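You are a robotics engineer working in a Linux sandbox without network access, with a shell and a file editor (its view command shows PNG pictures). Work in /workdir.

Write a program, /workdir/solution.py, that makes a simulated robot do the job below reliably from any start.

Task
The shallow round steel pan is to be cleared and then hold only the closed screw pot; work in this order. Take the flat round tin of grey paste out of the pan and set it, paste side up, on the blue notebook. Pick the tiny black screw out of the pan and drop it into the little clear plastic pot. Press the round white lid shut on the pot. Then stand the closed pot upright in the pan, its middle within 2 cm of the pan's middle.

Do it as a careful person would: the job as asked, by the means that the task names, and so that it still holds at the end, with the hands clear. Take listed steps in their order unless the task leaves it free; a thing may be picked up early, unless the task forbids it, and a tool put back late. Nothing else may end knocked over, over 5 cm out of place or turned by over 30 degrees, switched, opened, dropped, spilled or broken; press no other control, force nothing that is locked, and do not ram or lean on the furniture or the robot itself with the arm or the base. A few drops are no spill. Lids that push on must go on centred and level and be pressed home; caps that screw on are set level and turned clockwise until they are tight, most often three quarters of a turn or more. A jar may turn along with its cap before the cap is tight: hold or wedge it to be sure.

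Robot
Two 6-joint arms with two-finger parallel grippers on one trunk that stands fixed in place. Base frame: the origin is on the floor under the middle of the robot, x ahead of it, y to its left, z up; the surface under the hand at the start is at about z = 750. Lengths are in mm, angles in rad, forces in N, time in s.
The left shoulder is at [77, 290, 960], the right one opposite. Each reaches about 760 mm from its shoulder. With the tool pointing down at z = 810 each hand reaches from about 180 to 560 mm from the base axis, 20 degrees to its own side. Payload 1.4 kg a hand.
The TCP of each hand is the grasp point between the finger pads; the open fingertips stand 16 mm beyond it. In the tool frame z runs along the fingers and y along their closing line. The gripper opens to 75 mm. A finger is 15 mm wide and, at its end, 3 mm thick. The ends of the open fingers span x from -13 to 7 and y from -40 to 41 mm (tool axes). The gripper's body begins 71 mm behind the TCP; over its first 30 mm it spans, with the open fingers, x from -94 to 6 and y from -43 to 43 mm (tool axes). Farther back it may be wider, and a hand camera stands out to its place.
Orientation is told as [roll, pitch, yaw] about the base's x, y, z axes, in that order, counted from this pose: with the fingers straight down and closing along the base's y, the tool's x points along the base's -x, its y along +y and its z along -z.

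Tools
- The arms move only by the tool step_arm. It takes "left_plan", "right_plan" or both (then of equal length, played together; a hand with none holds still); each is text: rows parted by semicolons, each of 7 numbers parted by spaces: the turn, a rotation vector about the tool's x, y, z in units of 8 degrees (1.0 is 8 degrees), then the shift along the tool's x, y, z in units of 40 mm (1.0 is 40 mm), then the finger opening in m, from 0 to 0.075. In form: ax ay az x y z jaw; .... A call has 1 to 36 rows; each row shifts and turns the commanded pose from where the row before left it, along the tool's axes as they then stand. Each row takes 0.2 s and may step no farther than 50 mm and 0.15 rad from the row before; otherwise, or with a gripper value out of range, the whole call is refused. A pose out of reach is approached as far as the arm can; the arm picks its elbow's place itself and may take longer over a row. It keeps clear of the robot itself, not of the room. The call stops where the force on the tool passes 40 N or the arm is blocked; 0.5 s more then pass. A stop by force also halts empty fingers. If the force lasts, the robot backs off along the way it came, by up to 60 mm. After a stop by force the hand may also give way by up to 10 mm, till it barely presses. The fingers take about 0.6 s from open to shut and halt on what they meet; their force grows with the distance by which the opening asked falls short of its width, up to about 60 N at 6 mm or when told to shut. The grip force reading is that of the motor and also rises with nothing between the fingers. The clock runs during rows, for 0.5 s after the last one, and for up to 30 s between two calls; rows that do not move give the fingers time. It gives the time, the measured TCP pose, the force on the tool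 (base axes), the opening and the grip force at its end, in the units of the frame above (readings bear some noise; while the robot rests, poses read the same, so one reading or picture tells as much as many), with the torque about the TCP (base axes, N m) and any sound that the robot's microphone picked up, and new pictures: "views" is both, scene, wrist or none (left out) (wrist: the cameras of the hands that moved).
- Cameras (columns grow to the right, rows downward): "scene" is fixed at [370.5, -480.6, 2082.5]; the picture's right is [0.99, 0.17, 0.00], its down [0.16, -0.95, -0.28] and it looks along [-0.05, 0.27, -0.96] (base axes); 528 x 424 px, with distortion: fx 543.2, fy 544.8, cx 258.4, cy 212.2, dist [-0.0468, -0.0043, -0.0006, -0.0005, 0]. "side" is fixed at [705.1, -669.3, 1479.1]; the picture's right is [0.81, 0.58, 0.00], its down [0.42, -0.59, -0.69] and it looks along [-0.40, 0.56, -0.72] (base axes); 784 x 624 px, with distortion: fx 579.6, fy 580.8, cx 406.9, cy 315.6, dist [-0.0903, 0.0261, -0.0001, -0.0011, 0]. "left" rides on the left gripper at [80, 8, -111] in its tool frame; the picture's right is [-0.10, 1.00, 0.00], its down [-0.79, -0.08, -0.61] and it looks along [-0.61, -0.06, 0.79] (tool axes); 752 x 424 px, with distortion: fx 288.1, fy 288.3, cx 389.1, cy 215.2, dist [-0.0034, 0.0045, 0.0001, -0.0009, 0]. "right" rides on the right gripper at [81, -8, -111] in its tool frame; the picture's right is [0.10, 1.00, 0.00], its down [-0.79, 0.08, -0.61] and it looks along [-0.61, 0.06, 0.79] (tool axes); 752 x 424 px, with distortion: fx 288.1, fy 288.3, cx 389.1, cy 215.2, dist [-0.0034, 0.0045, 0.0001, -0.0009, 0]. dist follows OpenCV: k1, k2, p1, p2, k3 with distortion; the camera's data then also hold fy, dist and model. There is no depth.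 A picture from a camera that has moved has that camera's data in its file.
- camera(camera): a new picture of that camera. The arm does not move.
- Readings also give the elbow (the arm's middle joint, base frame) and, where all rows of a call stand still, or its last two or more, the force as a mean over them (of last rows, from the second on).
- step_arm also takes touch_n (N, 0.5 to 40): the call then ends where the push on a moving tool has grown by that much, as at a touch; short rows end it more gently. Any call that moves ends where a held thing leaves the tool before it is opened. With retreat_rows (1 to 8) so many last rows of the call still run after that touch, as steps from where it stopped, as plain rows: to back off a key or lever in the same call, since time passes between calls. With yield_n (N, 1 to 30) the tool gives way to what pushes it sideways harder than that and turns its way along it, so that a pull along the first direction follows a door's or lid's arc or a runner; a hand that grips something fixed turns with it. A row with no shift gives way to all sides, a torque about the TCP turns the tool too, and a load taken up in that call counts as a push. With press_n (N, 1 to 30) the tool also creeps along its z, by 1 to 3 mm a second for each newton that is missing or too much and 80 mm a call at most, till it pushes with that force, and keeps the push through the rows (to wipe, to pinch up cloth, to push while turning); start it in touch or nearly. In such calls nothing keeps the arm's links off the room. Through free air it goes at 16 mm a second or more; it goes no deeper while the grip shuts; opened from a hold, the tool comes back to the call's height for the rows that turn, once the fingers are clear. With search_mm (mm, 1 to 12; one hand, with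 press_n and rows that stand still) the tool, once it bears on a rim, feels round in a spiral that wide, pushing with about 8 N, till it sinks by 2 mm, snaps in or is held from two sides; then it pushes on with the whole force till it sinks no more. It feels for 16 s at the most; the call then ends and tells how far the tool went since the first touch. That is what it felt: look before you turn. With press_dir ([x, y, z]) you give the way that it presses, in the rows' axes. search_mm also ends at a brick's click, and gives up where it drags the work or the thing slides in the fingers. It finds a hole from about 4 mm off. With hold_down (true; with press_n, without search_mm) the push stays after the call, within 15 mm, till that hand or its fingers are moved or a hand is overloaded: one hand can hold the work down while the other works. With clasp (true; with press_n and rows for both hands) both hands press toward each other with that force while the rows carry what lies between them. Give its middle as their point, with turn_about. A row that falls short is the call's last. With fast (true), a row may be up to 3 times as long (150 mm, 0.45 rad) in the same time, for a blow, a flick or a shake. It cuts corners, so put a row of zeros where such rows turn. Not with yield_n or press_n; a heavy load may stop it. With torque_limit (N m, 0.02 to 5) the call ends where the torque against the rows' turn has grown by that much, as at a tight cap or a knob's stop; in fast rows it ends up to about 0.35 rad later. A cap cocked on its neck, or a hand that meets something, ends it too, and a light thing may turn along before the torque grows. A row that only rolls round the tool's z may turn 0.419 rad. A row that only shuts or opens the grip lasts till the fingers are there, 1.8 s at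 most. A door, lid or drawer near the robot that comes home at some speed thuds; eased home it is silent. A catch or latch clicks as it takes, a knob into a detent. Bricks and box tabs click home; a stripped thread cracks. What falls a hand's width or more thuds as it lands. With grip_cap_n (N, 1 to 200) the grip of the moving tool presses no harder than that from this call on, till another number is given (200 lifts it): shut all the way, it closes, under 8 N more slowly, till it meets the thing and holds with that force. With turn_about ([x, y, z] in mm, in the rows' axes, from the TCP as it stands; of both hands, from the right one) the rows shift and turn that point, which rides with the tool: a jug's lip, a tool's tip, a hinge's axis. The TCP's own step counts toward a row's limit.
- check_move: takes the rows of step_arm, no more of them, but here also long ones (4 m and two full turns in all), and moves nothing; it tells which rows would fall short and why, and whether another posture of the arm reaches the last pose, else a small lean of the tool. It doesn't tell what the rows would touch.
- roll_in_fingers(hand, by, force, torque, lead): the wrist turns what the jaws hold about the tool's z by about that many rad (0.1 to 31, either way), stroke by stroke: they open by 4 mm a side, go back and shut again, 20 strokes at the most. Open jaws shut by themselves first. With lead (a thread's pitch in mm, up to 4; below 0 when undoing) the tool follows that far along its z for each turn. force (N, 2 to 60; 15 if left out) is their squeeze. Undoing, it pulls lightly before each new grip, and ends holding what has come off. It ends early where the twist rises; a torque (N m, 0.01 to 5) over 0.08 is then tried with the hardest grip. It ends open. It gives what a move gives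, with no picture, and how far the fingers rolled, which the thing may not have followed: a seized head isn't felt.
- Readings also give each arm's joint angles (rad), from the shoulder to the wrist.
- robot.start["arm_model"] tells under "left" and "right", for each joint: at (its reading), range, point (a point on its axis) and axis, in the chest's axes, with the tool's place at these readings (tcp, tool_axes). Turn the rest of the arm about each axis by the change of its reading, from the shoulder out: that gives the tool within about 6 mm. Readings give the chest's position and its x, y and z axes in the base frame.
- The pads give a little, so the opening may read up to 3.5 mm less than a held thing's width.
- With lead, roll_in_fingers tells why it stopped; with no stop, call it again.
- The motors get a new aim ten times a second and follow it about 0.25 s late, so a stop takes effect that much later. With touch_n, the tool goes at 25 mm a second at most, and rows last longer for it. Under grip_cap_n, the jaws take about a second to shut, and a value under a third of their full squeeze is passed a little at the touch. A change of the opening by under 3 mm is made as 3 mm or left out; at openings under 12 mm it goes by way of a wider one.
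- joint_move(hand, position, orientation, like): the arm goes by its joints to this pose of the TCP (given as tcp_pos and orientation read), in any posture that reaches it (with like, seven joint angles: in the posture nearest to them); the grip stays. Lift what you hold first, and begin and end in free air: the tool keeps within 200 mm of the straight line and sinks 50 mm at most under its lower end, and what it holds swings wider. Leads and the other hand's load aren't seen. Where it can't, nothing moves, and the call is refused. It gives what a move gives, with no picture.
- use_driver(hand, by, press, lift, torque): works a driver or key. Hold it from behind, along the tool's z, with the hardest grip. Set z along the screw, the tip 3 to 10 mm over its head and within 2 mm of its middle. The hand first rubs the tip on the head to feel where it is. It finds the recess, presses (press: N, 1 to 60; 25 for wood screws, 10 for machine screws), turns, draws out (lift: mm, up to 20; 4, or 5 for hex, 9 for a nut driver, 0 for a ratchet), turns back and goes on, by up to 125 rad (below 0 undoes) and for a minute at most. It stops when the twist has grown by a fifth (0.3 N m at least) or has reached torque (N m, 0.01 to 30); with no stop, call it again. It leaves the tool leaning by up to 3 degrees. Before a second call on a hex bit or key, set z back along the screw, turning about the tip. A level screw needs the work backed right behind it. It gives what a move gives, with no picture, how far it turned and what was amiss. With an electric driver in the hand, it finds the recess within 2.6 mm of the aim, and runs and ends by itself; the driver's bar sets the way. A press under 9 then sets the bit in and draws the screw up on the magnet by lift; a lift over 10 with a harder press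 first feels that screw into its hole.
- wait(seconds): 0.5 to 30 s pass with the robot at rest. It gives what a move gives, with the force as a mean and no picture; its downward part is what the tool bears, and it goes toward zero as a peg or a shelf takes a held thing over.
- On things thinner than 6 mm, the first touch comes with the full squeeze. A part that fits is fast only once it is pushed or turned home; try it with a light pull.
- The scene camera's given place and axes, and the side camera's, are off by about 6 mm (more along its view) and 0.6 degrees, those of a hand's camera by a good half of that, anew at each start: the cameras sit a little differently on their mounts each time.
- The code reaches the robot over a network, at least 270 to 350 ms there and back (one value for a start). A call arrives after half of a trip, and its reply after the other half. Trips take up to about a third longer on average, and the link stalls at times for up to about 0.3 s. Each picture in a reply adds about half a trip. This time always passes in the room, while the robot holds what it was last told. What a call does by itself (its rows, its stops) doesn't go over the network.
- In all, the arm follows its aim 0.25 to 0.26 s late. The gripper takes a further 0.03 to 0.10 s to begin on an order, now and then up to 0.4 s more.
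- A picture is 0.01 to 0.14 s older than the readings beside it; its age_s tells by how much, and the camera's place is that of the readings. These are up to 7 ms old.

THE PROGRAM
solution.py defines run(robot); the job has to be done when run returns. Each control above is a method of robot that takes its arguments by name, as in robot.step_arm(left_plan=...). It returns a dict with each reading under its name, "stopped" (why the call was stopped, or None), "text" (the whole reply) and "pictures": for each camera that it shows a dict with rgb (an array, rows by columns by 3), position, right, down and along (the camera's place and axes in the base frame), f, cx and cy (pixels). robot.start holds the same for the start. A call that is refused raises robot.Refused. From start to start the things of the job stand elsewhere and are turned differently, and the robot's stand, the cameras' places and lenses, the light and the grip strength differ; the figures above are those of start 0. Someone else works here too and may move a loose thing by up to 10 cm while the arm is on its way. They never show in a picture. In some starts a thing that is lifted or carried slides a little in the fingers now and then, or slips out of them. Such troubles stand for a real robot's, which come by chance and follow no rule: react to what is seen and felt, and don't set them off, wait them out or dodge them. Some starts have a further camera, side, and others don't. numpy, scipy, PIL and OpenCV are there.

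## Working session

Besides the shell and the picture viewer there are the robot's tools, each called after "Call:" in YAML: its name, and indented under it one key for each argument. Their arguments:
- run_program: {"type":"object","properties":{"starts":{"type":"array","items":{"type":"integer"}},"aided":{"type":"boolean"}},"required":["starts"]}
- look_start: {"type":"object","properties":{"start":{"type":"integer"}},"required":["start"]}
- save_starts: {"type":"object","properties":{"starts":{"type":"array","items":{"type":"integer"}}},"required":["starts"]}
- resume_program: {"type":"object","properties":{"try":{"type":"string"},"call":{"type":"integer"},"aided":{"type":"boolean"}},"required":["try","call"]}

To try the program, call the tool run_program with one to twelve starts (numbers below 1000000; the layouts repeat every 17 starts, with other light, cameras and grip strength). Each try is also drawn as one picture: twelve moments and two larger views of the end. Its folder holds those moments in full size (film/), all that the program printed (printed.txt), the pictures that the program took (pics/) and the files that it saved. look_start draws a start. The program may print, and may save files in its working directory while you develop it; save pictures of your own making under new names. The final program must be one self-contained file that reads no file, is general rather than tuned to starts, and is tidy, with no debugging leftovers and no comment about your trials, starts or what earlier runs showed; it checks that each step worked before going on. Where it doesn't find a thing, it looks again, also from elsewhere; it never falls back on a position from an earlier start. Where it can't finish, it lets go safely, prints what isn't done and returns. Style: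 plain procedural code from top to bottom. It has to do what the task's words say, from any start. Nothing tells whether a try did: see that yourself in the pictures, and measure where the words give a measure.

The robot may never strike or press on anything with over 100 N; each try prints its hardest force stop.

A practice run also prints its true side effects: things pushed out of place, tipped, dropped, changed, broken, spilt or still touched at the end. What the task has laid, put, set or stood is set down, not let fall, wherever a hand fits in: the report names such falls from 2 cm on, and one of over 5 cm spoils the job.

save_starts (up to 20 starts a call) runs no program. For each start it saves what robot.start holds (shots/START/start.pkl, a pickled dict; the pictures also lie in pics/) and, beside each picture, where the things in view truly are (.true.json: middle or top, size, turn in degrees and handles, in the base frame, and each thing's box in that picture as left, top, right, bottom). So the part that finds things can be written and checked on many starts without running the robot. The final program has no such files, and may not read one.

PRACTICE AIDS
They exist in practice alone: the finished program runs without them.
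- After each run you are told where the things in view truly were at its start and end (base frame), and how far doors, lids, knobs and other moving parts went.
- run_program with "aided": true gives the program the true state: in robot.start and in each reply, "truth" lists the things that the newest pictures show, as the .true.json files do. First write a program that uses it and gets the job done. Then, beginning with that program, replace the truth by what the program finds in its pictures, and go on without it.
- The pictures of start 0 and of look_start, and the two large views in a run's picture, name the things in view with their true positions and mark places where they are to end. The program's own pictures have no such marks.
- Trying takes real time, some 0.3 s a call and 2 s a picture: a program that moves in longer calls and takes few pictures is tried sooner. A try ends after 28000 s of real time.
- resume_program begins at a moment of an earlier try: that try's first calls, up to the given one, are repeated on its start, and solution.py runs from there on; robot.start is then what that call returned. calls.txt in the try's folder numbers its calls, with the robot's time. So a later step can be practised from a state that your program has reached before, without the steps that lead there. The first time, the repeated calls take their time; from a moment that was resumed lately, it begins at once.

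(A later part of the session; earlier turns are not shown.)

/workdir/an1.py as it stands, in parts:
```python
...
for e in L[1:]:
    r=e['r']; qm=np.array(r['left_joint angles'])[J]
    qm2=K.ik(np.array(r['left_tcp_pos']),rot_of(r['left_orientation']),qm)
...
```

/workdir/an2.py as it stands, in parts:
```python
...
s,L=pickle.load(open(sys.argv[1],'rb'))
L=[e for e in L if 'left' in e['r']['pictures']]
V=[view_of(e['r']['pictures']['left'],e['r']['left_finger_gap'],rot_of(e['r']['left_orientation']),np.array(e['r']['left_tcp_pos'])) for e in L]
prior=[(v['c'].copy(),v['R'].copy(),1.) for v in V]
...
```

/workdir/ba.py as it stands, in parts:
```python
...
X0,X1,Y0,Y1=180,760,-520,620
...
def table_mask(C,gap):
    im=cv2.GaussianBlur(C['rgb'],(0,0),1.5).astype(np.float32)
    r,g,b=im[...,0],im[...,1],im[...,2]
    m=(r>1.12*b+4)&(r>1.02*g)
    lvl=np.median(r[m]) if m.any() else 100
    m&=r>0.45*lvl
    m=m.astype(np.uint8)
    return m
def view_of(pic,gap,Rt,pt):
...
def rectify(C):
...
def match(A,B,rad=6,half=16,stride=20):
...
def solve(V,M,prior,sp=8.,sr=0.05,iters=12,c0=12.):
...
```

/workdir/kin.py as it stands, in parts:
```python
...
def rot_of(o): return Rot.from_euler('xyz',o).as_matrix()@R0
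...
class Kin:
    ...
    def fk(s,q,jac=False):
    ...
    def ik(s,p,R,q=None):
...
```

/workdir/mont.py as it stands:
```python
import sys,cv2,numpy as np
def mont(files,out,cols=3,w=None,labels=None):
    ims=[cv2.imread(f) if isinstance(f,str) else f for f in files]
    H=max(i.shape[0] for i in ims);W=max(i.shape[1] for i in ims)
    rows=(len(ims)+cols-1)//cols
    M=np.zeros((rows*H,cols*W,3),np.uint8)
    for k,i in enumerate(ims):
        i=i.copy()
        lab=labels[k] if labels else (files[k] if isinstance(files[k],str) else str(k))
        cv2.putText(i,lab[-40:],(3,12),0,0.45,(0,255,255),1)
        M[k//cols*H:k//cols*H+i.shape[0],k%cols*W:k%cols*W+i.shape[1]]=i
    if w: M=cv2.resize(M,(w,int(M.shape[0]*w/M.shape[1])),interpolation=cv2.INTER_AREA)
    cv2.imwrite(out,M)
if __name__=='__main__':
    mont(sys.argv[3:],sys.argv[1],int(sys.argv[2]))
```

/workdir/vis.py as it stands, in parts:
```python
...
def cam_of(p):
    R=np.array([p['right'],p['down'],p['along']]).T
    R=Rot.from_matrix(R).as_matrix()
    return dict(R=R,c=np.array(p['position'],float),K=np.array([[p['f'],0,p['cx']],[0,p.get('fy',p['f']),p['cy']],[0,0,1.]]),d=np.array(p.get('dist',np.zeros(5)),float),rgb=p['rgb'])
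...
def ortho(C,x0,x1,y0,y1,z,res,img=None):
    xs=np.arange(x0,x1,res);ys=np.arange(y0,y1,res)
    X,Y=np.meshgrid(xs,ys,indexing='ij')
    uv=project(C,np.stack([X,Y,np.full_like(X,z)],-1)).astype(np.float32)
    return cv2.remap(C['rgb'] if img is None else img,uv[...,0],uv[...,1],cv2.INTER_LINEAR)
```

```bash
cd /workdir; python3 an2.py runs/003_start5/log.pkl
```

```text
20 23498 [ 0.31  0.71  1.87 15.69] 8.809718132019043
8 25708 [0.2  0.41 0.73 1.27] 13.499236822128296
4 23970 [0.19 0.37 0.65 1.05] 11.985966920852661
4 24138 [0.19 0.38 0.65 1.02] 11.453772068023682
0  [301.9 200.7 924.2] dcam [  3.76 -10.52   0.27] drot [1.44 5.79 1.99] dtcp [-7.53 -5.04 -7.53] 2610 0.32
1 rand [421.  285.7 824.1] dcam [ -4.58 -11.33   4.27] drot [-0.94  5.84  1.86] dtcp [-17.61 -11.28  -2.45] 511 0.42
2 rand [404.5 245.1 832.3] dcam [-3.03 -7.4   5.91] drot [-0.1   5.94  2.17] dtcp [-15.88  -5.93   1.32] 1098 0.44
3 rand [372.1 220.4 818. ] dcam [-4.36 -8.74  0.17] drot [1.34 6.22 2.07] dtcp [-12.37  -3.08 -11.66] 1740 0.38
4 rand [513.3 148.4 863.3] dcam [-16.48   1.22  -1.18] drot [1.99 6.17 1.59] dtcp [-25.72   6.41  -9.68] 1056 0.43
5 rand [441.2 273.8 894.4] dcam [-8.9  -7.66 -3.02] drot [-0.03  5.88  2.07] dtcp [-18.1   -5.57  -9.09] 1228 0.44
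6 rand [332.1 185.3 858.6] dcam [ 2.98 -7.48  1.59] drot [1.68 6.12 2.05] dtcp [-8.43 -1.3  -7.52] 988 0.4
7 rand [489.5 144.1 835.7] dcam [-6.63  2.51  1.42] drot [2.06 6.14 1.91] dtcp [-15.83   8.97  -9.44] 2519 0.38
8 rand [484.6 199.  823.5] dcam [-16.78  -6.2    5.03] drot [0.57 6.44 1.23] dtcp [-30.71  -3.73  -1.48] 673 0.4
9 rand [358.2   4.2 937.2] dcam [11.15  6.33 -4.41] drot [4.6  4.98 1.81] dtcp [  4.38  16.68 -15.66] 1267 0.37
10 rand [413.8  68.4 942.4] dcam [ 2.26  4.57 -5.06] drot [3.53 4.93 1.81] dtcp [ -3.85  11.75 -12.68] 666 0.36
11 rand [477.3 286.5 938.4] dcam [-12.59  -9.75  -3.81] drot [-0.17  6.24  1.75] dtcp [-21.97  -6.9  -14.9 ] 2067 0.41
12 rand [403.6 166.9 936.2] dcam [-2.29 -3.   -3.84] drot [2.04 6.12 1.83] dtcp [-11.08   3.41 -15.48] 1453 0.39
13 rand [487.  263.7 824.4] dcam [-11.47  -7.04   0.85] drot [0.3  6.16 1.8 ] dtcp [-20.3   -3.77  -8.84] 788 0.4
14 rand [362.3 248.1 825.9] dcam [  0.91 -11.16   4.83] drot [-0.25  5.9   1.87] dtcp [-12.2   -9.91  -0.84] 798 0.43
15 rand [395.   81.9 821.3] dcam [7.03 4.39 1.92] drot [3.14 5.1  2.13] dtcp [-0.8  12.   -4.74] 620 0.41
16 rand [321.9  66.4 855.9] dcam [ 9.79  2.99 -1.03] drot [4.25 4.69 2.04] dtcp [ 4.22 11.62 -9.24] 513 0.37
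17 rand [395.4 211.8 858.4] dcam [-4.61 -7.11 -0.87] drot [1.38 6.13 1.76] dtcp [-13.18  -2.05 -11.77] 1239 0.43
18 rand [446.9 238.1 833.9] dcam [-8.71 -7.65  4.67] drot [0.07 6.11 1.61] dtcp [-21.46  -5.89  -1.46] 1084 0.44
19 rand [471.9 203.  829.3] dcam [-10.09  -2.01   1.5 ] drot [1.08 6.03 1.89] dtcp [-20.6    1.81  -4.66] 1105 0.38
20 rand [452.3 126.5 855.8] dcam [-1.86  2.86 -0.35] drot [2.34 6.05 1.89] dtcp [-10.63   9.74 -11.53] 1016 0.37
21 rand [360.5  70.6 819. ] dcam [8.38 3.38 2.21] drot [3.64 5.1  2.1 ] dtcp [ 1.29 12.01 -6.44] 515 0.41
22 rand [512.9 226.7 823.1] dcam [-15.34  -4.66   3.23] drot [0.3  6.59 1.5 ] dtcp [-27.74  -1.86  -6.62] 558 0.39
23 rand [504.7 201.9 831.9] dcam [-15.66  -1.77   0.46] drot [1.27 6.23 1.73] dtcp [-25.91   2.27  -6.62] 1112 0.39
24 rand [474.3 150.5 855. ] dcam [-6.76  2.43 -3.28] drot [2.07 5.82 2.03] dtcp [-12.65   8.01 -13.29] 1075 0.36
25 rand [378.7 250.7 857.6] dcam [ -6.03 -11.37  -1.53] drot [0.63 6.04 1.83] dtcp [-14.53  -8.01  -9.7 ] 800 0.35
26 rand [397.1  54.  825. ] dcam [8.92 4.64 3.44] drot [3.02 5.37 1.99] dtcp [-1.15 13.18 -4.29] 840 0.39
27 base [418.3 107.7 820.6] dcam [2.78 2.31 2.97] drot [2.64 5.82 1.97] dtcp [-6.84  9.81 -6.26] 4075 0.37
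28 j0 [414.6 101.4 820.6] dcam [3.72 3.53 2.59] drot [2.72 5.73 2.05] dtcp [-5.68 11.25 -6.53] 306 0.41
29 j0 [415.4 103.3 820.4] dcam [3.04 1.77 2.57] drot [2.72 5.73 1.79] dtcp [-6.55  9.17 -6.58] 384 0.39
30 j0 [417.4 108.8 820.3] dcam [2.81 1.58 2.57] drot [2.58 5.71 1.76] dtcp [-6.82  8.71 -6.43] 392 0.35
31 j0 [419.1 113.6 820.9] dcam [2.25 0.95 2.73] drot [2.5  5.74 1.75] dtcp [-7.47  7.92 -6.21] 399 0.35
32 j0 [422.8 117.4 821.1] dcam [1.64 1.01 2.63] drot [2.48 5.88 1.75] dtcp [-8.31  7.95 -6.58] 387 0.35
33 j0 [419.7 111.7 820.7] dcam [2.94 3.05 2.5 ] drot [2.55 5.81 2.06] dtcp [-6.68 10.51 -6.64] 398 0.34
34 j1 [418.9 111.8 819.6] dcam [3.08 2.89 3.48] drot [2.63 5.68 2.03] dtcp [-6.27 10.45 -5.55] 402 0.33
35 j1 [417.9 111.5 819.7] dcam [3.39 2.61 3.45] drot [2.59 5.75 2.04] dtcp [-6.13 10.1  -5.6 ] 409 0.33
36 j1 [420.5 110.1 821.2] dcam [2.78 2.89 2.63] drot [2.66 5.8  2.03] dtcp [-6.75 10.51 -6.64] 405 0.35
37 j1 [420.2 110.3 822.6] dcam [3.14 3.03 2.37] drot [2.58 5.79 2.04] dtcp [-6.36 10.52 -6.82] 395 0.31
38 j1 [422.4 109.2 828.9] dcam [2.66 2.88 2.02] drot [2.63 5.8  1.98] dtcp [-6.74 10.38 -7.45] 411 0.34
39 j1 [421.5 109.4 827.8] dcam [2.5  2.82 2.98] drot [2.67 5.76 1.99] dtcp [-6.85 10.38 -6.38] 420 0.35
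40 j2 [415.5 112.1 823.6] dcam [3.18 2.19 3.38] drot [2.57 5.69 2.05] dtcp [-6.18  9.65 -5.6 ] 417 0.34
41 j2 [416.6 112.3 824.7] dcam [2.9  2.03 3.36] drot [2.61 5.73 1.96] dtcp [-6.59  9.45 -5.71] 430 0.34
42 j2 [418.7 110.9 826. ] dcam [2.77 2.56 2.84] drot [2.57 5.73 1.98] dtcp [-6.65  9.94 -6.29] 425 0.32
43 j2 [424.  108.5 829.5] dcam [2.53 2.77 2.73] drot [2.68 5.75 1.99] dtcp [-6.75 10.37 -6.73] 417 0.36
44 j2 [426.2 107.2 831.1] dcam [2.32 2.89 2.54] drot [2.67 5.8  1.98] dtcp [-6.96 10.44 -7.08] 426 0.38
45 j2 [421.6 109.9 827. ] dcam [2.68 2.53 2.73] drot [2.69 5.71 1.95] dtcp [-6.62 10.1  -6.59] 404 0.35
46 j3 [408.9 115.3 828.3] dcam [4.05 1.84 3.17] drot [2.47 5.64 2.03] dtcp [-5.59  9.1  -5.24] 404 0.39
47 j3 [413.8 113.  827.5] dcam [3.35 2.37 3.17] drot [2.57 5.73 2.02] dtcp [-6.29  9.81 -5.68] 427 0.38
48 j3 [420.2 110.5 826.5] dcam [2.7  2.54 2.73] drot [2.65 5.72 1.92] dtcp [-6.74  9.99 -6.49] 410 0.35
49 j3 [426.4 107.  825.8] dcam [2.05 2.87 2.74] drot [2.7  5.76 1.94] dtcp [-7.11 10.42 -6.9 ] 399 0.35
50 j3 [432.9 103.9 825.3] dcam [1.72 3.58 2.41] drot [2.76 5.8  1.94] dtcp [-7.2  11.2  -7.68] 393 0.34
51 j3 [422.5 109.  825.7] dcam [2.52 2.69 2.69] drot [2.68 5.74 1.96] dtcp [-6.77 10.25 -6.73] 379 0.33
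52 j4 [425.  117.7 825.9] dcam [2.19 2.63 3.24] drot [2.56 5.85 1.92] dtcp [-7.58  9.98 -6.14] 393 0.33
53 j4 [423.6 115.  825.6] dcam [2.49 2.7  3.11] drot [2.69 5.85 2.  ] dtcp [-7.2  10.41 -6.36] 400 0.32
54 j4 [421.5 110.4 825. ] dcam [2.72 2.7  3.15] drot [2.62 5.67 1.96] dtcp [-6.51 10.15 -6.07] 409 0.34
55 j4 [418.9 106.5 825.6] dcam [2.71 2.48 2.93] drot [2.76 5.75 1.91] dtcp [-6.6  10.08 -6.46] 401 0.39
56 j4 [416.  102.3 825.5] dcam [3.38 2.51 2.72] drot [2.69 5.63 1.94] dtcp [-5.59  9.97 -6.46] 381 0.35
57 j4 [418.9 109.5 825.6] dcam [3.1  2.25 2.94] drot [2.48 5.71 1.98] dtcp [-6.22  9.45 -6.14] 387 0.37
58 j5 [418.8 107.7 825.6] dcam [2.77 2.14 3.14] drot [2.59 5.78 1.88] dtcp [-6.9   9.49 -6.15] 401 0.38
59 j5 [418.8 108.7 825.5] dcam [2.58 2.05 3.16] drot [2.54 5.74 1.94] dtcp [-6.9   9.34 -5.99] 401 0.38
60 j5 [420. 110. 826.] dcam [2.43 1.33 3.05] drot [2.6  5.76 1.91] dtcp [-7.04  8.68 -6.21] 408 0.36
61 j5 [420.2 110.8 826.2] dcam [2.67 2.37 2.97] drot [2.55 5.73 2.  ] dtcp [-6.59  9.67 -6.18] 407 0.34
62 j5 [421.5 112.5 826.2] dcam [1.92 2.08 2.7 ] drot [2.69 5.78 1.96] dtcp [-7.44  9.57 -6.57] 394 0.35
63 j5 [420.3 110.4 825.7] dcam [2.56 2.12 3.03] drot [2.57 5.74 1.89] dtcp [-6.89  9.39 -6.17] 305 0.36
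```

```bash
cd /workdir; cat > an3.py <<'E'
import pickle,sys
from vis import *
from dev import *
from scipy.optimize import least_squares
np.set_printoptions(precision=2,suppress=True,linewidth=200)
s,L=pickle.load(open(sys.argv[1],'rb')); PO=pickle.load(open(sys.argv[1].replace('log','poses'),'rb'))
L=[e for e in L if 'left' in e['r']['pictures']]
K=Kin(s,'left')
def grav(q):
    R=np.eye(3);t=np.zeros(3);P=[];W=[]
    for i in range(6):
        P.append(R@K.pt[i]+t);W.append(R@K.ax[i])
        Ri=Rot.from_rotvec(K.ax[i]*(q[i]-K.at[i])).as_matrix()
        t=t+R@(K.pt[i]-Ri@K.pt[i]); R=R@Ri
    tcp=R@K.tcp+t; Rt=R@K.R
    ms=[(1,(P[1]+P[2])/2,1.4),(2,(P[2]+P[3])/2,1.0),(3,P[4],0.45),(4,P[5],0.4),(5,tcp+Rt@[-30,0,-110],0.7)]
    return np.array([sum(m*9.81e-3*np.cross(c-P[j],[0,0,-1])@W[j] for k,c,m in ms if k>=j) for j in range(6)])
Q=[];D=[];T=[];MT=[]
d=np.zeros(6);last=None
for e in L:
    r=e['r'];p=np.array(r['left_tcp_pos']);R=rot_of(r['left_orientation']);q=K.ik(p,R,np.array(r['left_joint angles'])[J])
    if last is not None: d=np.clip(d+(q-last)/0.003,-1,1)
    last=q;Q.append(q);D.append(d);T.append(grav(q))
    C=cam_of(r['pictures']['left']); MT.append((R.T@(C['c']-p),R.T@C['R']))
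T=np.array(T);print('tau',T.mean(0),T.std(0)); T=T-T.mean(0)
mc=np.mean([m[0] for m in MT],0); mR=Rot.from_matrix([m[1] for m in MT]).mean().as_matrix(); print(mc,np.std([m[0] for m in MT],0),mR)
def res(x,use):
    out=[]
    for q,d,t,(c,Rc) in list(zip(Q,D,T,PO))[:34]:
        p,R=K.fk(q+x[:6]+use[0]*x[6:12]*t+use[1]*x[12:18]*d)
        cm=p+R@(mc+x[18:21]);Rm=R@Rot.from_rotvec(x[21:24]).as_matrix()@mR
        G=Rot.from_rotvec([use[2]*x[28],use[2]*x[29],x[24]]).as_matrix(); o=np.array([400,100,750.])
        c2=o+G@(c-o)*(1+x[25])+[x[26],x[27],0]; R2=G@Rc
        dR=R2@Rm.T
        out.append(np.r_[c2+dR@(p-cm)-p,np.degrees(Rot.from_matrix(dR).as_rotvec())*3])
    return np.array(out)
sg=np.r_[[.05]*6,[.01]*3,[.03]*3,[.004]*6,[2]*3,[.005]*3,.05,.05,30,30,.01,.01]
for use in [(0,0,0),(1,0,0),(0,1,0),(1,1,0),(1,1,1)]:
    f=least_squares(lambda x:np.r_[res(x,use).ravel()/0.4,x/sg],np.zeros(30),x_scale=sg)
    r=res(f.x,use);x=f.x
    print(use,'rms',r.std(0)/[1,1,1,3,3,3],'max',np.abs(r).max(0)/[1,1,1,3,3,3]);print('   off',np.degrees(x[:6]),'comp',np.degrees(x[6:12]),'back',np.degrees(x[12:18]),'mount',x[18:21],np.degrees(x[21:24]),'G',np.degrees(x[24]),x[25]*100,x[26:28],np.degrees(x[28:]))
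E
python3 an3.py runs/003_start0/log.pkl;python3 an3.py runs/003_start5/log.pkl
```

```text
tau [ 0.   10.23  4.98  0.22  0.    0.  ] [0.   1.17 0.22 0.16 0.02 0.  ]
[  80.48    7.65 -110.64] [0.15 0.17 0.19] [[-0.1  -0.79 -0.61]
 [ 1.   -0.08 -0.06]
 [-0.   -0.61  0.79]]
(0, 0, 0) rms [0.77 0.85 0.67 0.2  0.2  0.16] max [2.2  1.81 1.42 0.41 0.59 0.25]
   off [-0.5   0.24  0.25 -1.43 -0.09 -0.62] comp [ 0. -0. -0. -0.  0.  0.] back [ 0.  0.  0.  0. -0. -0.] mount [-0.95 -0.31 -3.39] [-0.29  0.09  0.  ] G -0.6982888129881655 -0.4088722801538718 [2.98 1.94] [0. 0.]
(1, 0, 0) rms [0.62 0.88 0.68 0.19 0.14 0.16] max [1.53 2.05 1.66 0.39 0.41 0.25]
   off [-0.51 -0.17  0.27 -1.02 -0.19 -0.64] comp [ 0.    0.05  0.02  0.66 -0.44  0.01] back [ 0. -0. -0.  0. -0. -0.] mount [-0.98 -0.28 -0.2 ] [-0.4   0.08  0.  ] G -0.7129522175014409 -0.644750954391688 [2.22 2.41] [0. 0.]
(0, 1, 0) rms [0.61 0.4  0.58 0.19 0.17 0.08] max [2.25 0.92 1.41 0.4  0.48 0.23]
   off [-0.5   0.43 -0.17 -1.22 -0.11 -0.66] comp [-0. -0. -0. -0. -0. -0.] back [-0.14 -0.05 -0.02 -0.1  -0.04 -0.05] mount [-1.21 -0.27 -2.82] [-0.32  0.07  0.  ] G -0.7245793985858529 -0.48125969614162484 [4.18 1.64] [0. 0.]
(1, 1, 0) rms [0.41 0.46 0.58 0.18 0.13 0.08] max [1.46 1.09 1.47 0.37 0.33 0.22]
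   off [-0.51 -0.07  0.19 -1.07 -0.2  -0.66] comp [ 0.    0.06  0.06  0.52 -0.51 -0.01] back [-0.13 -0.1  -0.06 -0.07 -0.05 -0.05] mount [-1.55 -0.29 -0.27] [-0.42  0.08  0.01] G -0.7293896233095893 -0.7852726606075574 [3.06 2.21] [0. 0.]
(1, 1, 1) rms [0.38 0.29 0.27 0.1  0.11 0.1 ] max [1.06 0.69 0.72 0.3  0.33 0.29]
   off [-0.57  0.39 -0.04 -0.84 -0.55 -0.67] comp [ 0.    0.05 -0.    0.44  0.11 -0.03] back [-0.13 -0.06 -0.06 -0.08 -0.05 -0.05] mount [-1.66  0.04 -1.63] [-0.35  0.09  0.  ] G -0.7109994746605309 -0.8767197373628713 [1.27 1.78] [-0.24  0.6 ]
tau [ 0.   10.23  4.99  0.22  0.   -0.  ] [0.   1.18 0.22 0.16 0.02 0.  ]
[  80.33    8.04 -110.67] [0.21 0.19 0.16] [[-0.1  -0.79 -0.61]
 [ 1.   -0.08 -0.06]
 [ 0.   -0.61  0.79]]
(0, 0, 0) rms [2.61 1.78 0.81 0.16 0.21 0.2 ] max [7.7  5.23 2.33 0.38 0.45 0.68]
   off [-1.43  1.32 -2.76  7.61 -0.08 -1.45] comp [-0. -0.  0.  0. -0. -0.] back [-0. -0.  0.  0. -0.  0.] mount [ 6.58  1.84 -0.02] [ 0.19  0.12 -0.09] G -1.789916973214665 6.719050447301811 [-6.14  9.88] [0. 0.]
(1, 0, 0) rms [2.55 1.81 0.65 0.16 0.22 0.2 ] max [7.6  5.15 2.03 0.31 0.64 0.67]
   off [-1.43  1.48 -3.4   8.16 -0.13 -1.46] comp [-0.   -0.02 -0.22  0.71  0.5  -0.  ] back [-0.  0. -0.  0.  0. -0.] mount [7.25 1.95 1.47] [ 0.13  0.05 -0.09] G -1.7931767057163648 6.802547201099096 [-5.84  9.78] [0. 0.]
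(0, 1, 0) rms [2.57 1.74 0.69 0.18 0.22 0.17] max [7.48 4.68 1.94 0.45 0.47 0.56]
   off [-1.45  1.51 -2.84  7.43 -0.08 -1.51] comp [-0.  0.  0.  0.  0. -0.] back [-0.08 -0.07  0.01  0.07  0.06 -0.05] mount [ 6.4   1.84 -1.25] [ 0.21  0.19 -0.08] G -1.8326439463944393 6.717309765709745 [-5.25  9.78] [0. 0.]
(1, 1, 0) rms [2.5  1.77 0.49 0.18 0.21 0.17] max [7.59 4.57 1.42 0.37 0.58 0.54]
   off [-1.46  1.45 -3.18  7.85 -0.17 -1.52] comp [ 0.   -0.   -0.22  0.92  1.78 -0.07] back [-0.08 -0.07 -0.01  0.12  0.07 -0.05] mount [7.02 1.83 0.73] [ 0.13  0.19 -0.08] G -1.8328964097443516 6.652537055472909 [-5.69  9.95] [0. 0.]
(1, 1, 1) rms [2.48 1.73 0.49 0.14 0.21 0.17] max [7.68 4.56 1.31 0.29 0.46 0.53]
   off [-1.45  2.13 -3.44  8.17 -0.1  -1.51] comp [ 0.    0.01 -0.27  0.67  2.95 -0.08] back [-0.08 -0.09 -0.02  0.11  0.08 -0.05] mount [ 6.75  1.91 -2.19] [ 0.15  0.21 -0.08] G -1.8242365031120102 6.473497444901358 [-7.9  11.21] [0.3  0.72]
```

```bash
cd /workdir; cat >> an3.py <<'E'
if len(sys.argv)>2:
    f=least_squares(lambda x:np.r_[res(x,(1,1,0)).ravel()/0.4,x/sg],np.zeros(30),x_scale=sg)
    for q,r,e in zip(Q,res(f.x,(1,1,0)),L): print(q,np.array(e['r']['left_tcp_pos']),r)
E
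python3 an3.py runs/003_start5/log.pkl v | tail -34
```

```text
[0.33 0.13 1.91 1.09 1.57 0.34] [301.9 200.7 924.2] [-0.31  1.43 -0.35 -0.2  -0.26  0.27]
[-0.03  0.67  1.58  0.95  1.54  0.47] [421.  285.7 824.1] [ 2.88  1.72  0.61 -0.45  0.21  0.08]
[0.14 0.81 1.35 1.22 1.55 0.05] [404.5 245.1 832.3] [ 0.92 -0.06  0.41 -0.79 -0.11  0.14]
[ 0.25  0.26  2.21  0.34  1.56 -0.01] [372.1 220.4 818. ] [-2.78  1.9  -0.41 -0.85 -0.8   0.4 ]
[ 0.35  0.95  0.88  1.19  1.52 -0.44] [513.3 148.4 863.3] [-6.16 -4.36  0.64  0.67  0.41 -1.18]
[ 0.11  0.57  1.42  1.11  1.54 -0.52] [441.2 273.8 894.4] [ 1.83  1.66  0.64 -1.12 -0.78  0.95]
[0.36 0.27 2.01 0.78 1.6  0.39] [332.1 185.3 858.6] [-2.06  1.53 -0.69 -0.64  0.48  0.71]
[0.35 0.79 1.29 0.85 1.58 0.02] [489.5 144.1 835.7] [ 1.49  0.91  0.26  0.47 -0.28  0.27]
[0.19 1.12 0.78 1.38 1.53 0.3 ] [484.6 199.  823.5] [-7.59 -4.57 -0.09  0.51  1.74 -1.63]
[0.78 0.52 1.33 1.06 1.67 0.42] [358.2   4.2 937.2] [ 0.39 -1.6   0.15  0.92  0.48  0.15]
[ 0.61  0.65  1.1   1.28  1.5  -0.57] [413.8  68.4 942.4] [ 2.52 -2.14  1.42  0.47 -1.59  0.11]
[ 0.03  0.48  1.38  1.01  1.56 -0.02] [477.3 286.5 938.4] [ 2.24  1.13  1.27 -0.95 -0.19  0.23]
[0.37 0.28 1.67 0.91 1.62 0.21] [403.6 166.9 936.2] [-0.46  0.41 -0.25 -0.58  0.26 -0.13]
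[ 0.09  0.68  1.53  0.72  1.51 -0.3 ] [487.  263.7 824.4] [ 1.06  1.52  0.26 -0.12 -0.34  0.08]
[0.1  0.58 1.74 0.97 1.53 0.31] [362.3 248.1 825.9] [ 1.94 -0.12  0.05 -0.82 -0.7  -0.33]
[ 0.62  0.79  1.37  1.    1.58 -0.35] [395.   81.9 821.3] [ 2.69 -0.47 -0.74 -0.26 -1.04  0.44]
[ 0.76  0.44  1.77  0.82  1.52 -0.44] [321.9  66.4 855.9] [-1.2   2.77 -0.63  0.73 -0.7   0.04]
[ 0.26  0.31  1.95  0.63  1.54 -0.09] [395.4 211.8 858.4] [-1.66  1.58 -0.68 -0.42 -0.6   0.38]
[0.15 0.88 1.19 1.21 1.56 0.04] [446.9 238.1 833.9] [-1.11 -2.05  0.31 -0.86  0.07 -0.43]
[ 0.27  0.89  1.15  1.13  1.58 -0.4 ] [471.9 203.  829.3] [-2.56 -1.63 -0.02 -0.04  0.33 -0.34]
[0.41 0.63 1.48 0.8  1.59 0.09] [452.3 126.5 855.8] [ 0.74  0.47 -0.17 -0.16  0.32  0.24]
[ 0.67  0.63  1.64  0.79  1.56 -0.21] [360.5  70.6 819. ] [ 0.41  1.49 -0.09  0.26 -0.34  0.38]
[0.14 0.91 1.12 1.   1.6  0.3 ] [512.9 226.7 823.1] [-2.14 -2.22  0.12 -0.83  1.08 -0.52]
[ 0.26  0.95  1.01  1.13  1.56 -0.48] [504.7 201.9 831.9] [-4.01 -2.64 -0.42  0.51 -0.1  -0.73]
[ 0.34  0.62  1.51  0.74  1.44 -0.42] [474.3 150.5 855. ] [ 0.79  2.2  -0.29  0.13 -0.66  0.7 ]
[ 0.17  0.3   1.96  0.73  1.49 -0.43] [378.7 250.7 857.6] [-1.88  0.61 -0.36 -0.74 -0.66  0.2 ]
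[0.59 0.85 1.25 1.06 1.56 0.37] [397.1  54.  825. ] [ 3.36 -1.08 -0.24  0.03 -0.03  0.27]
[0.49 0.74 1.45 0.88 1.57 0.06] [418.3 107.7 820.6] [ 1.3   1.07 -0.07  0.13  0.39  0.31]
[0.51 0.73 1.45 0.88 1.57 0.05] [414.6 101.4 820.6] [ 1.58  0.82 -0.06  0.45  0.26  0.19]
[0.5  0.74 1.45 0.88 1.57 0.05] [415.4 103.3 820.4] [ 1.15 -0.3  -0.35 -0.09  0.08 -0.31]
[0.49 0.73 1.45 0.88 1.57 0.05] [417.4 108.8 820.3] [ 1.8  -0.22 -0.02 -0.13 -0.21 -0.12]
[0.48 0.73 1.45 0.89 1.57 0.05] [419.1 113.6 820.9] [ 2.34 -0.79 -0.08 -0.33 -0.67 -0.28]
[0.46 0.73 1.45 0.88 1.57 0.05] [422.8 117.4 821.1] [ 0.82 -0.01 -0.3   0.11  0.4  -0.25]
[0.48 0.73 1.45 0.88 1.57 0.05] [419.7 111.7 820.7] [ 1.66  1.05 -0.22  0.02  0.1   0.42]
```

```bash
cd /workdir; cat > an4.py <<'E'
import sys
src=open('an3.py').read().split('def res(')[0]
exec(src)
qm=np.mean(Q,0)
def res(x,use):
    out=[]
    for q,d,t,(c,Rc) in list(zip(Q,D,T,PO))[:34]:
        p,R=K.fk(q+x[:6]+use[0]*x[6:12]*t+use[1]*x[12:18]*d+use[2]*x[28:34]*(q-qm)+use[3]*x[34:40]*(q-qm)**2)
        cm=p+R@(mc+x[18:21]);Rm=R@Rot.from_rotvec(x[21:24]).as_matrix()@mR
        G=Rot.from_rotvec([0,0,x[24]]).as_matrix(); o=np.array([400,100,750.])
        c2=o+G@(c-o)*(1+x[25])+[x[26],x[27],use[4]*x[40]]; R2=G@Rc
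        dR=R2@Rm.T
        out.append(np.r_[c2+dR@(p-cm)-p,np.degrees(Rot.from_matrix(dR).as_rotvec())*3])
    return np.array(out)
sg=np.r_[[.1]*6,[.01]*3,[.03]*3,[.004]*6,[2]*3,[.005]*3,.05,.05,30,30,[.1]*12,10]
for use in [(1,1,0,0,0),(1,1,1,0,0),(1,1,1,1,0),(1,1,0,0,1),(1,1,1,0,1)]:
    f=least_squares(lambda x:np.r_[res(x,use).ravel()/0.4,x/sg],np.zeros(41),x_scale=sg)
    r=res(f.x,use);x=f.x
    print(use,'rms',r.std(0)/[1,1,1,3,3,3],'max',np.abs(r).max(0)/[1,1,1,3,3,3]);print('   off',np.degrees(x[:6]),'comp',np.degrees(x[6:12]),'back',np.degrees(x[12:18]),'mount',x[18:21],np.degrees(x[21:24]),'G',np.degrees(x[24]),x[25]*100,x[26:28],'\n   gain',100*x[28:34],100*x[34:40],x[40])
E
python3 an4.py runs/003_start0/log.pkl;python3 an4.py runs/003_start5/log.pkl
```

```text
tau [ 0.   10.23  4.98  0.22  0.    0.  ] [0.   1.17 0.22 0.16 0.02 0.  ]
[  80.48    7.65 -110.64] [0.15 0.17 0.19] [[-0.1  -0.79 -0.61]
 [ 1.   -0.08 -0.06]
 [-0.   -0.61  0.79]]
(1, 1, 0, 0, 0) rms [0.41 0.46 0.58 0.18 0.13 0.08] max [1.46 1.1  1.47 0.37 0.33 0.22]
   off [-0.74 -0.07  0.19 -1.07 -0.2  -0.67] comp [ 0.    0.06  0.06  0.52 -0.51 -0.01] back [-0.13 -0.1  -0.06 -0.07 -0.05 -0.05] mount [-1.55 -0.3  -0.27] [-0.42  0.08  0.  ] G -0.501649247812724 -0.7854021040532976 [3.85 3.58] 
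   gain [0. 0. 0. 0. 0. 0.] [0. 0. 0. 0. 0. 0.] 0.0
(1, 1, 1, 0, 0) rms [0.42 0.45 0.57 0.18 0.13 0.08] max [1.47 1.08 1.4  0.37 0.35 0.2 ]
   off [-0.74 -0.05  0.08 -1.02 -0.2  -0.67] comp [-0.    0.13  0.    0.54 -0.25 -0.  ] back [-0.13 -0.09 -0.05 -0.07 -0.05 -0.03] mount [-1.54 -0.32 -0.02] [-0.42  0.13  0.  ] G -0.5027239507361256 -0.7848012422723488 [4.13 3.45] 
   gain [-0.08 -0.81  0.   -0.09  0.1  -0.21] [0. 0. 0. 0. 0. 0.] 0.0
(1, 1, 1, 1, 0) rms [0.39 0.42 0.56 0.18 0.14 0.08] max [1.45 1.1  1.46 0.36 0.37 0.2 ]
   off [-0.76 -0.01  0.11 -1.03 -0.17 -0.68] comp [ 0.    0.02  0.11  0.44 -0.28 -0.  ] back [-0.13 -0.08 -0.05 -0.05 -0.05 -0.03] mount [-1.58 -0.33 -0.2 ] [-0.39  0.11  0.  ] G -0.5133536612552165 -0.8306801204267136 [4.07 3.59] 
   gain [-0.07  0.2  -0.06 -0.22  0.02 -0.23] [ 0.4  -1.07  0.31 -1.52 -4.9  -0.14] 0.0
(1, 1, 0, 0, 1) rms [0.42 0.45 0.58 0.18 0.13 0.08] max [1.47 1.07 1.44 0.37 0.32 0.22]
   off [-0.74 -0.05  0.22 -1.13 -0.2  -0.67] comp [-0.    0.06  0.07  0.55 -0.42 -0.01] back [-0.13 -0.09 -0.05 -0.07 -0.05 -0.05] mount [-1.51 -0.32  0.16] [-0.42  0.09  0.  ] G -0.5012591167462992 -0.7791314042556313 [3.88 3.54] 
   gain [0. 0. 0. 0. 0. 0.] [0. 0. 0. 0. 0. 0.] -0.7168524961465097
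(1, 1, 1, 0, 1) rms [0.42 0.45 0.57 0.18 0.13 0.08] max [1.47 1.08 1.4  0.37 0.35 0.2 ]
   off [-0.74 -0.06  0.08 -1.   -0.2  -0.67] comp [-0.    0.13 -0.    0.53 -0.27 -0.  ] back [-0.13 -0.09 -0.05 -0.07 -0.05 -0.03] mount [-1.56 -0.32 -0.08] [-0.42  0.13  0.  ] G -0.5048132472969988 -0.8039639715234611 [4.1  3.46] 
   gain [-0.09 -0.85 -0.02 -0.12  0.09 -0.21] [0. 0. 0. 0. 0. 0.] 0.21030643599456636
tau [ 0.   10.23  4.99  0.22  0.   -0.  ] [0.   1.18 0.22 0.16 0.02 0.  ]
[  80.33    8.04 -110.67] [0.21 0.19 0.16] [[-0.1  -0.79 -0.61]
 [ 1.   -0.08 -0.06]
 [ 0.   -0.61  0.79]]
(1, 1, 0, 0, 0) rms [2.49 1.79 0.49 0.18 0.21 0.17] max [7.52 4.66 1.42 0.37 0.58 0.54]
   off [-2.11  1.46 -3.2   7.87 -0.17 -1.54] comp [-0.   -0.   -0.22  0.92  1.76 -0.07] back [-0.08 -0.07 -0.01  0.12  0.07 -0.05] mount [7.03 1.81 0.76] [ 0.13  0.19 -0.09] G -1.1793876980191327 6.654354272951543 [-3.53 13.77] 
   gain [0. 0. 0. 0. 0. 0.] [0. 0. 0. 0. 0. 0.] 0.0
(1, 1, 1, 0, 0) rms [2.24 1.77 0.44 0.21 0.25 0.2 ] max [6.78 4.71 1.06 0.49 0.58 0.49]
   off [-2.1   2.33 -3.84  7.83 -0.14 -1.51] comp [-0.   -0.34  0.36  0.34 -1.79 -0.09] back [-0.06 -0.1  -0.03  0.12  0.1   0.01] mount [ 6.09  2.01 -2.21] [ 0.19 -0.07 -0.1 ] G -1.2098598024346112 6.687944111039494 [-0.49 12.6 ] 
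   gain [-1.28  4.25  1.24  1.07 -5.36 -0.25] [0. 0. 0. 0. 0. 0.] 0.0
(1, 1, 1, 1, 0) rms [1.52 1.76 0.88 0.21 0.21 0.21] max [4.21 4.94 2.5  0.5  0.47 0.48]
   off [-2.04  1.63 -2.74  7.04 -0.32 -1.4 ] comp [-0.   -0.46  0.61 -0.33 -0.05 -0.1 ] back [-0.06 -0.16 -0.05 -0.01  0.1   0.02] mount [ 5.05  1.7  -1.14] [ 0.01  0.23 -0.07] G -1.147420462086632 5.840746309760786 [-2.66 13.1 ] 
   gain [-1.53  4.25 -1.02 -0.29 -3.72 -0.23] [-1.45 -4.68  4.43 -1.5   8.16  0.17] 0.0
(1, 1, 0, 0, 1) rms [2.49 1.79 0.47 0.18 0.21 0.17] max [7.59 4.66 1.34 0.37 0.53 0.54]
   off [-2.11  1.38 -3.29  8.07 -0.16 -1.54] comp [-0.    0.01 -0.27  0.81  1.44 -0.08] back [-0.08 -0.07 -0.02  0.11  0.07 -0.05] mount [ 6.96  1.88 -0.61] [ 0.14  0.16 -0.1 ] G -1.181727656409029 6.648491029796403 [-3.56 13.86] 
   gain [0. 0. 0. 0. 0. 0.] [0. 0. 0. 0. 0. 0.] 2.3877219506937117
(1, 1, 1, 0, 1) rms [2.17 1.78 0.49 0.22 0.28 0.18] max [6.36 4.79 1.34 0.49 0.78 0.52]
   off [-2.1   2.77 -3.73  7.16 -0.13 -1.5 ] comp [ 0.   -0.45  0.59  0.66 -0.86 -0.09] back [-0.06 -0.11 -0.03  0.13  0.1  -0.  ] mount [ 6.92  1.99 -0.25] [ 0.2   0.03 -0.1 ] G -1.187247839397703 7.343586599643465 [-0.01 11.94] 
   gain [-0.9   5.98  2.16  2.24 -5.19 -0.21] [0. 0. 0. 0. 0. 0.] -7.161048652450908
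```

```bash
cd /workdir; cat > an5.py <<'E'
import pickle,sys,time
from ba import *
from dev import *
np.set_printoptions(precision=2,suppress=True,linewidth=200)
s,L=pickle.load(open(sys.argv[1],'rb')); PO=pickle.load(open(sys.argv[1].replace('log','poses'),'rb'))
L=[e for e in L if 'left' in e['r']['pictures']][:28]
V=[view_of(e['r']['pictures']['left'],e['r']['left_finger_gap'],rot_of(e['r']['left_orientation']),np.array(e['r']['left_tcp_pos'])) for e in L]
prior=[(v['c'].copy(),v['R'].copy(),1e-3) for v in V]
for v,(c,R) in zip(V,PO): v['c'],v['R']=c,R
for n in ('scene','side'):
    v=cam_of(s['pictures'][n]); v['mask']=cv2.erode(table_mask(v,0),np.ones((3,3),np.uint8)); v['log']=np.log(v['rgb'][...,:2].astype(np.float32).sum(2)+20)
    V.append(v); prior.append((v['c'].copy(),v['R'].copy(),4.))
N=len(V)
pairs=[(i,j) for i in range(N) for j in range(i)]
for rad in (30,12,4,4):
    for v in V: rectify(v)
    M={(i,j):match(V[i],V[j],rad if i>=28 else 4,stride=28) for i,j in pairs}
    n,pc,sd=solve(V,M,prior,iters=14,c0=60 if rad>10 else 8)
    print(rad,n,pc,[sum(len(m['a']) for (i,j),m in M.items() if i==k) for k in (28,29)])
for k in (28,29): print(V[k]['c']-prior[k][0],np.degrees(Rot.from_matrix(V[k]['R']@prior[k][1].T).as_rotvec()))
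for k,(v,p,e) in enumerate(zip(V,prior,L)):
    dR=v['R']@p[1].T; tcp=np.array(e['r']['left_tcp_pos']); q=np.array(e['r']['left_joint angles'])[J]
    A=Rot.from_rotvec([0,0,-q[0]]).as_matrix()
    print(k,tcp,q,'drot',A.T@np.degrees(Rot.from_matrix(dR).as_rotvec()),'dtcp',A.T@(v['c']+dR@(tcp-p[0])-tcp))
E
python3 an5.py runs/003_start5/log.pkl
```

```text
30 16846 [0.21 0.44 0.78 1.36] [2433, 1311]
12 18050 [0.2  0.41 0.71 1.13] [2686, 1312]
4 17519 [0.2  0.4  0.68 1.06] [2135, 1027]
4 17551 [0.2  0.4  0.68 1.07] [2133, 1041]
[-23.84   4.39   2.95] [0.13 0.19 3.89]
[24.07 -4.39 -3.68] [ 0.34 -0.42  3.99]
0 [301.9 200.7 924.2] [0.33 0.13 1.91 1.09 1.57 0.34] drot [-0.66  5.94  2.95] dtcp [-38.11 -16.24   4.18]
1 [421.  285.7 824.1] [-0.03  0.67  1.57  0.95  1.54  0.47] drot [-0.85  5.87  2.86] dtcp [-47.93  -4.17   5.35]
2 [404.5 245.1 832.3] [0.14 0.81 1.35 1.22 1.55 0.05] drot [-1.04  5.87  3.17] dtcp [-44.88  -6.65   9.99]
3 [372.1 220.4 818. ] [ 0.25  0.26  2.21  0.34  1.56 -0.01] drot [-0.32  6.41  3.08] dtcp [-44.19  -9.35  -5.5 ]
4 [513.3 148.4 863.3] [ 0.35  0.96  0.87  1.19  1.52 -0.44] drot [-0.32  6.51  2.6 ] dtcp [-51.52  -5.06  -1.16]
5 [441.2 273.8 894.4] [ 0.11  0.57  1.42  1.11  1.53 -0.52] drot [-0.76  5.88  3.08] dtcp [-47.46  -1.59   0.94]
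6 [332.1 185.3 858.6] [0.36 0.27 2.01 0.78 1.6  0.39] drot [-0.71  6.34  3.03] dtcp [-38.74 -14.07   1.31]
7 [489.5 144.1 835.7] [0.35 0.79 1.29 0.85 1.58 0.02] drot [-0.27  6.49  2.92] dtcp [-44.3   -1.7   -2.11]
8 [484.6 199.  823.5] [0.19 1.12 0.77 1.38 1.53 0.3 ] drot [-0.76  6.48  2.24] dtcp [-56.36  -9.99   6.66]
9 [358.2   4.2 937.2] [0.78 0.52 1.33 1.06 1.67 0.42] drot [-0.33  6.77  2.81] dtcp [-27.18  -7.07  -4.44]
10 [413.8  68.4 942.4] [ 0.61  0.65  1.1   1.28  1.5  -0.56] drot [-0.05  6.07  2.81] dtcp [-31.96  -4.67  -0.92]
11 [477.3 286.5 938.4] [ 0.03  0.48  1.38  1.    1.56 -0.02] drot [-0.44  6.28  2.77] dtcp [-51.83  -0.13  -3.98]
12 [403.6 166.9 936.2] [0.37 0.28 1.67 0.91 1.62 0.2 ] drot [-0.42  6.47  2.84] dtcp [-41.12  -8.77  -4.54]
13 [487.  263.7 824.4] [ 0.09  0.68  1.53  0.72  1.51 -0.3 ] drot [-0.36  6.18  2.81] dtcp [-49.17   0.77  -2.16]
14 [362.3 248.1 825.9] [0.1  0.58 1.74 0.97 1.53 0.31] drot [-0.93  5.86  2.88] dtcp [-42.8  -10.26   7.44]
15 [395.   81.9 821.3] [ 0.62  0.79  1.37  1.    1.58 -0.35] drot [-0.49  5.98  3.13] dtcp [-30.22  -4.28   2.91]
16 [321.9  66.4 855.9] [ 0.76  0.44  1.77  0.83  1.52 -0.44] drot [-0.25  6.33  3.05] dtcp [-26.11  -7.62  -0.7 ]
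17 [395.4 211.8 858.4] [ 0.26  0.31  1.95  0.62  1.54 -0.09] drot [-0.31  6.31  2.76] dtcp [-43.84  -7.95  -3.84]
18 [446.9 238.1 833.9] [0.15 0.88 1.19 1.21 1.56 0.04] drot [-0.93  6.1   2.63] dtcp [-49.28  -7.25   7.1 ]
19 [471.9 203.  829.3] [ 0.27  0.89  1.15  1.13  1.58 -0.4 ] drot [-0.69  6.11  2.91] dtcp [-47.79  -4.33   3.19]
20 [452.3 126.5 855.8] [0.41 0.63 1.48 0.8  1.59 0.09] drot [-0.38  6.52  2.91] dtcp [-40.1   -3.42  -3.54]
21 [360.5  70.6 819. ] [ 0.67  0.63  1.64  0.79  1.56 -0.21] drot [-0.37  6.27  3.1 ] dtcp [-29.06  -6.42   0.71]
22 [512.9 226.7 823.1] [0.14 0.91 1.12 1.   1.6  0.3 ] drot [-0.71  6.61  2.51] dtcp [-54.76  -3.65   0.61]
23 [504.7 201.9 831.9] [ 0.26  0.95  1.01  1.13  1.56 -0.48] drot [-0.45  6.38  2.74] dtcp [-52.35  -3.43   1.  ]
24 [474.3 150.5 855. ] [ 0.34  0.62  1.51  0.74  1.44 -0.42] drot [-0.08  6.19  3.03] dtcp [-41.49   0.67  -5.9 ]
25 [378.7 250.7 857.6] [ 0.17  0.3   1.96  0.73  1.49 -0.43] drot [-0.47  6.08  2.82] dtcp [-45.49  -8.48  -1.5 ]
26 [397.1  54.  825. ] [0.59 0.84 1.25 1.05 1.56 0.37] drot [-0.55  6.15  3.  ] dtcp [-30.4   -5.46   3.62]
27 [418.3 107.7 820.6] [0.49 0.73 1.45 0.88 1.57 0.06] drot [-0.49  6.36  2.97] dtcp [-36.08  -5.48   1.01]
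```

```bash
cd /workdir; cat > an6.py <<'E'
import pickle,sys,time
from ba import *
from dev import *
from mont import mont
s,L=pickle.load(open(sys.argv[1],'rb')); PO=pickle.load(open(sys.argv[1].replace('log','poses'),'rb'))
L=[e for e in L if 'left' in e['r']['pictures']][:28]
V=[view_of(e['r']['pictures']['left'],e['r']['left_finger_gap'],rot_of(e['r']['left_orientation']),np.array(e['r']['left_tcp_pos'])) for e in L]
for v,(c,R) in zip(V,PO): v['c'],v['R']=c,R
A=0;W=0
for v in V:
    rectify(v); w=v['M']/np.maximum(v['px'],0.3)**2+1e-6
    A=A+ortho(v,X0,X1,Y0,Y1,750,1.)*w[...,None];W=W+w
m=(A/W[...,None]).astype(np.uint8)
sc=ortho(cam_of(s['pictures']['scene']),X0,X1,Y0,Y1,750,1.)
mont([m[...,::-1].copy(),sc[...,::-1].copy()],'v/a.png',1,labels=['',''])
E
python3 an6.py runs/003_start5/log.pkl
```

```text
(no output)
```

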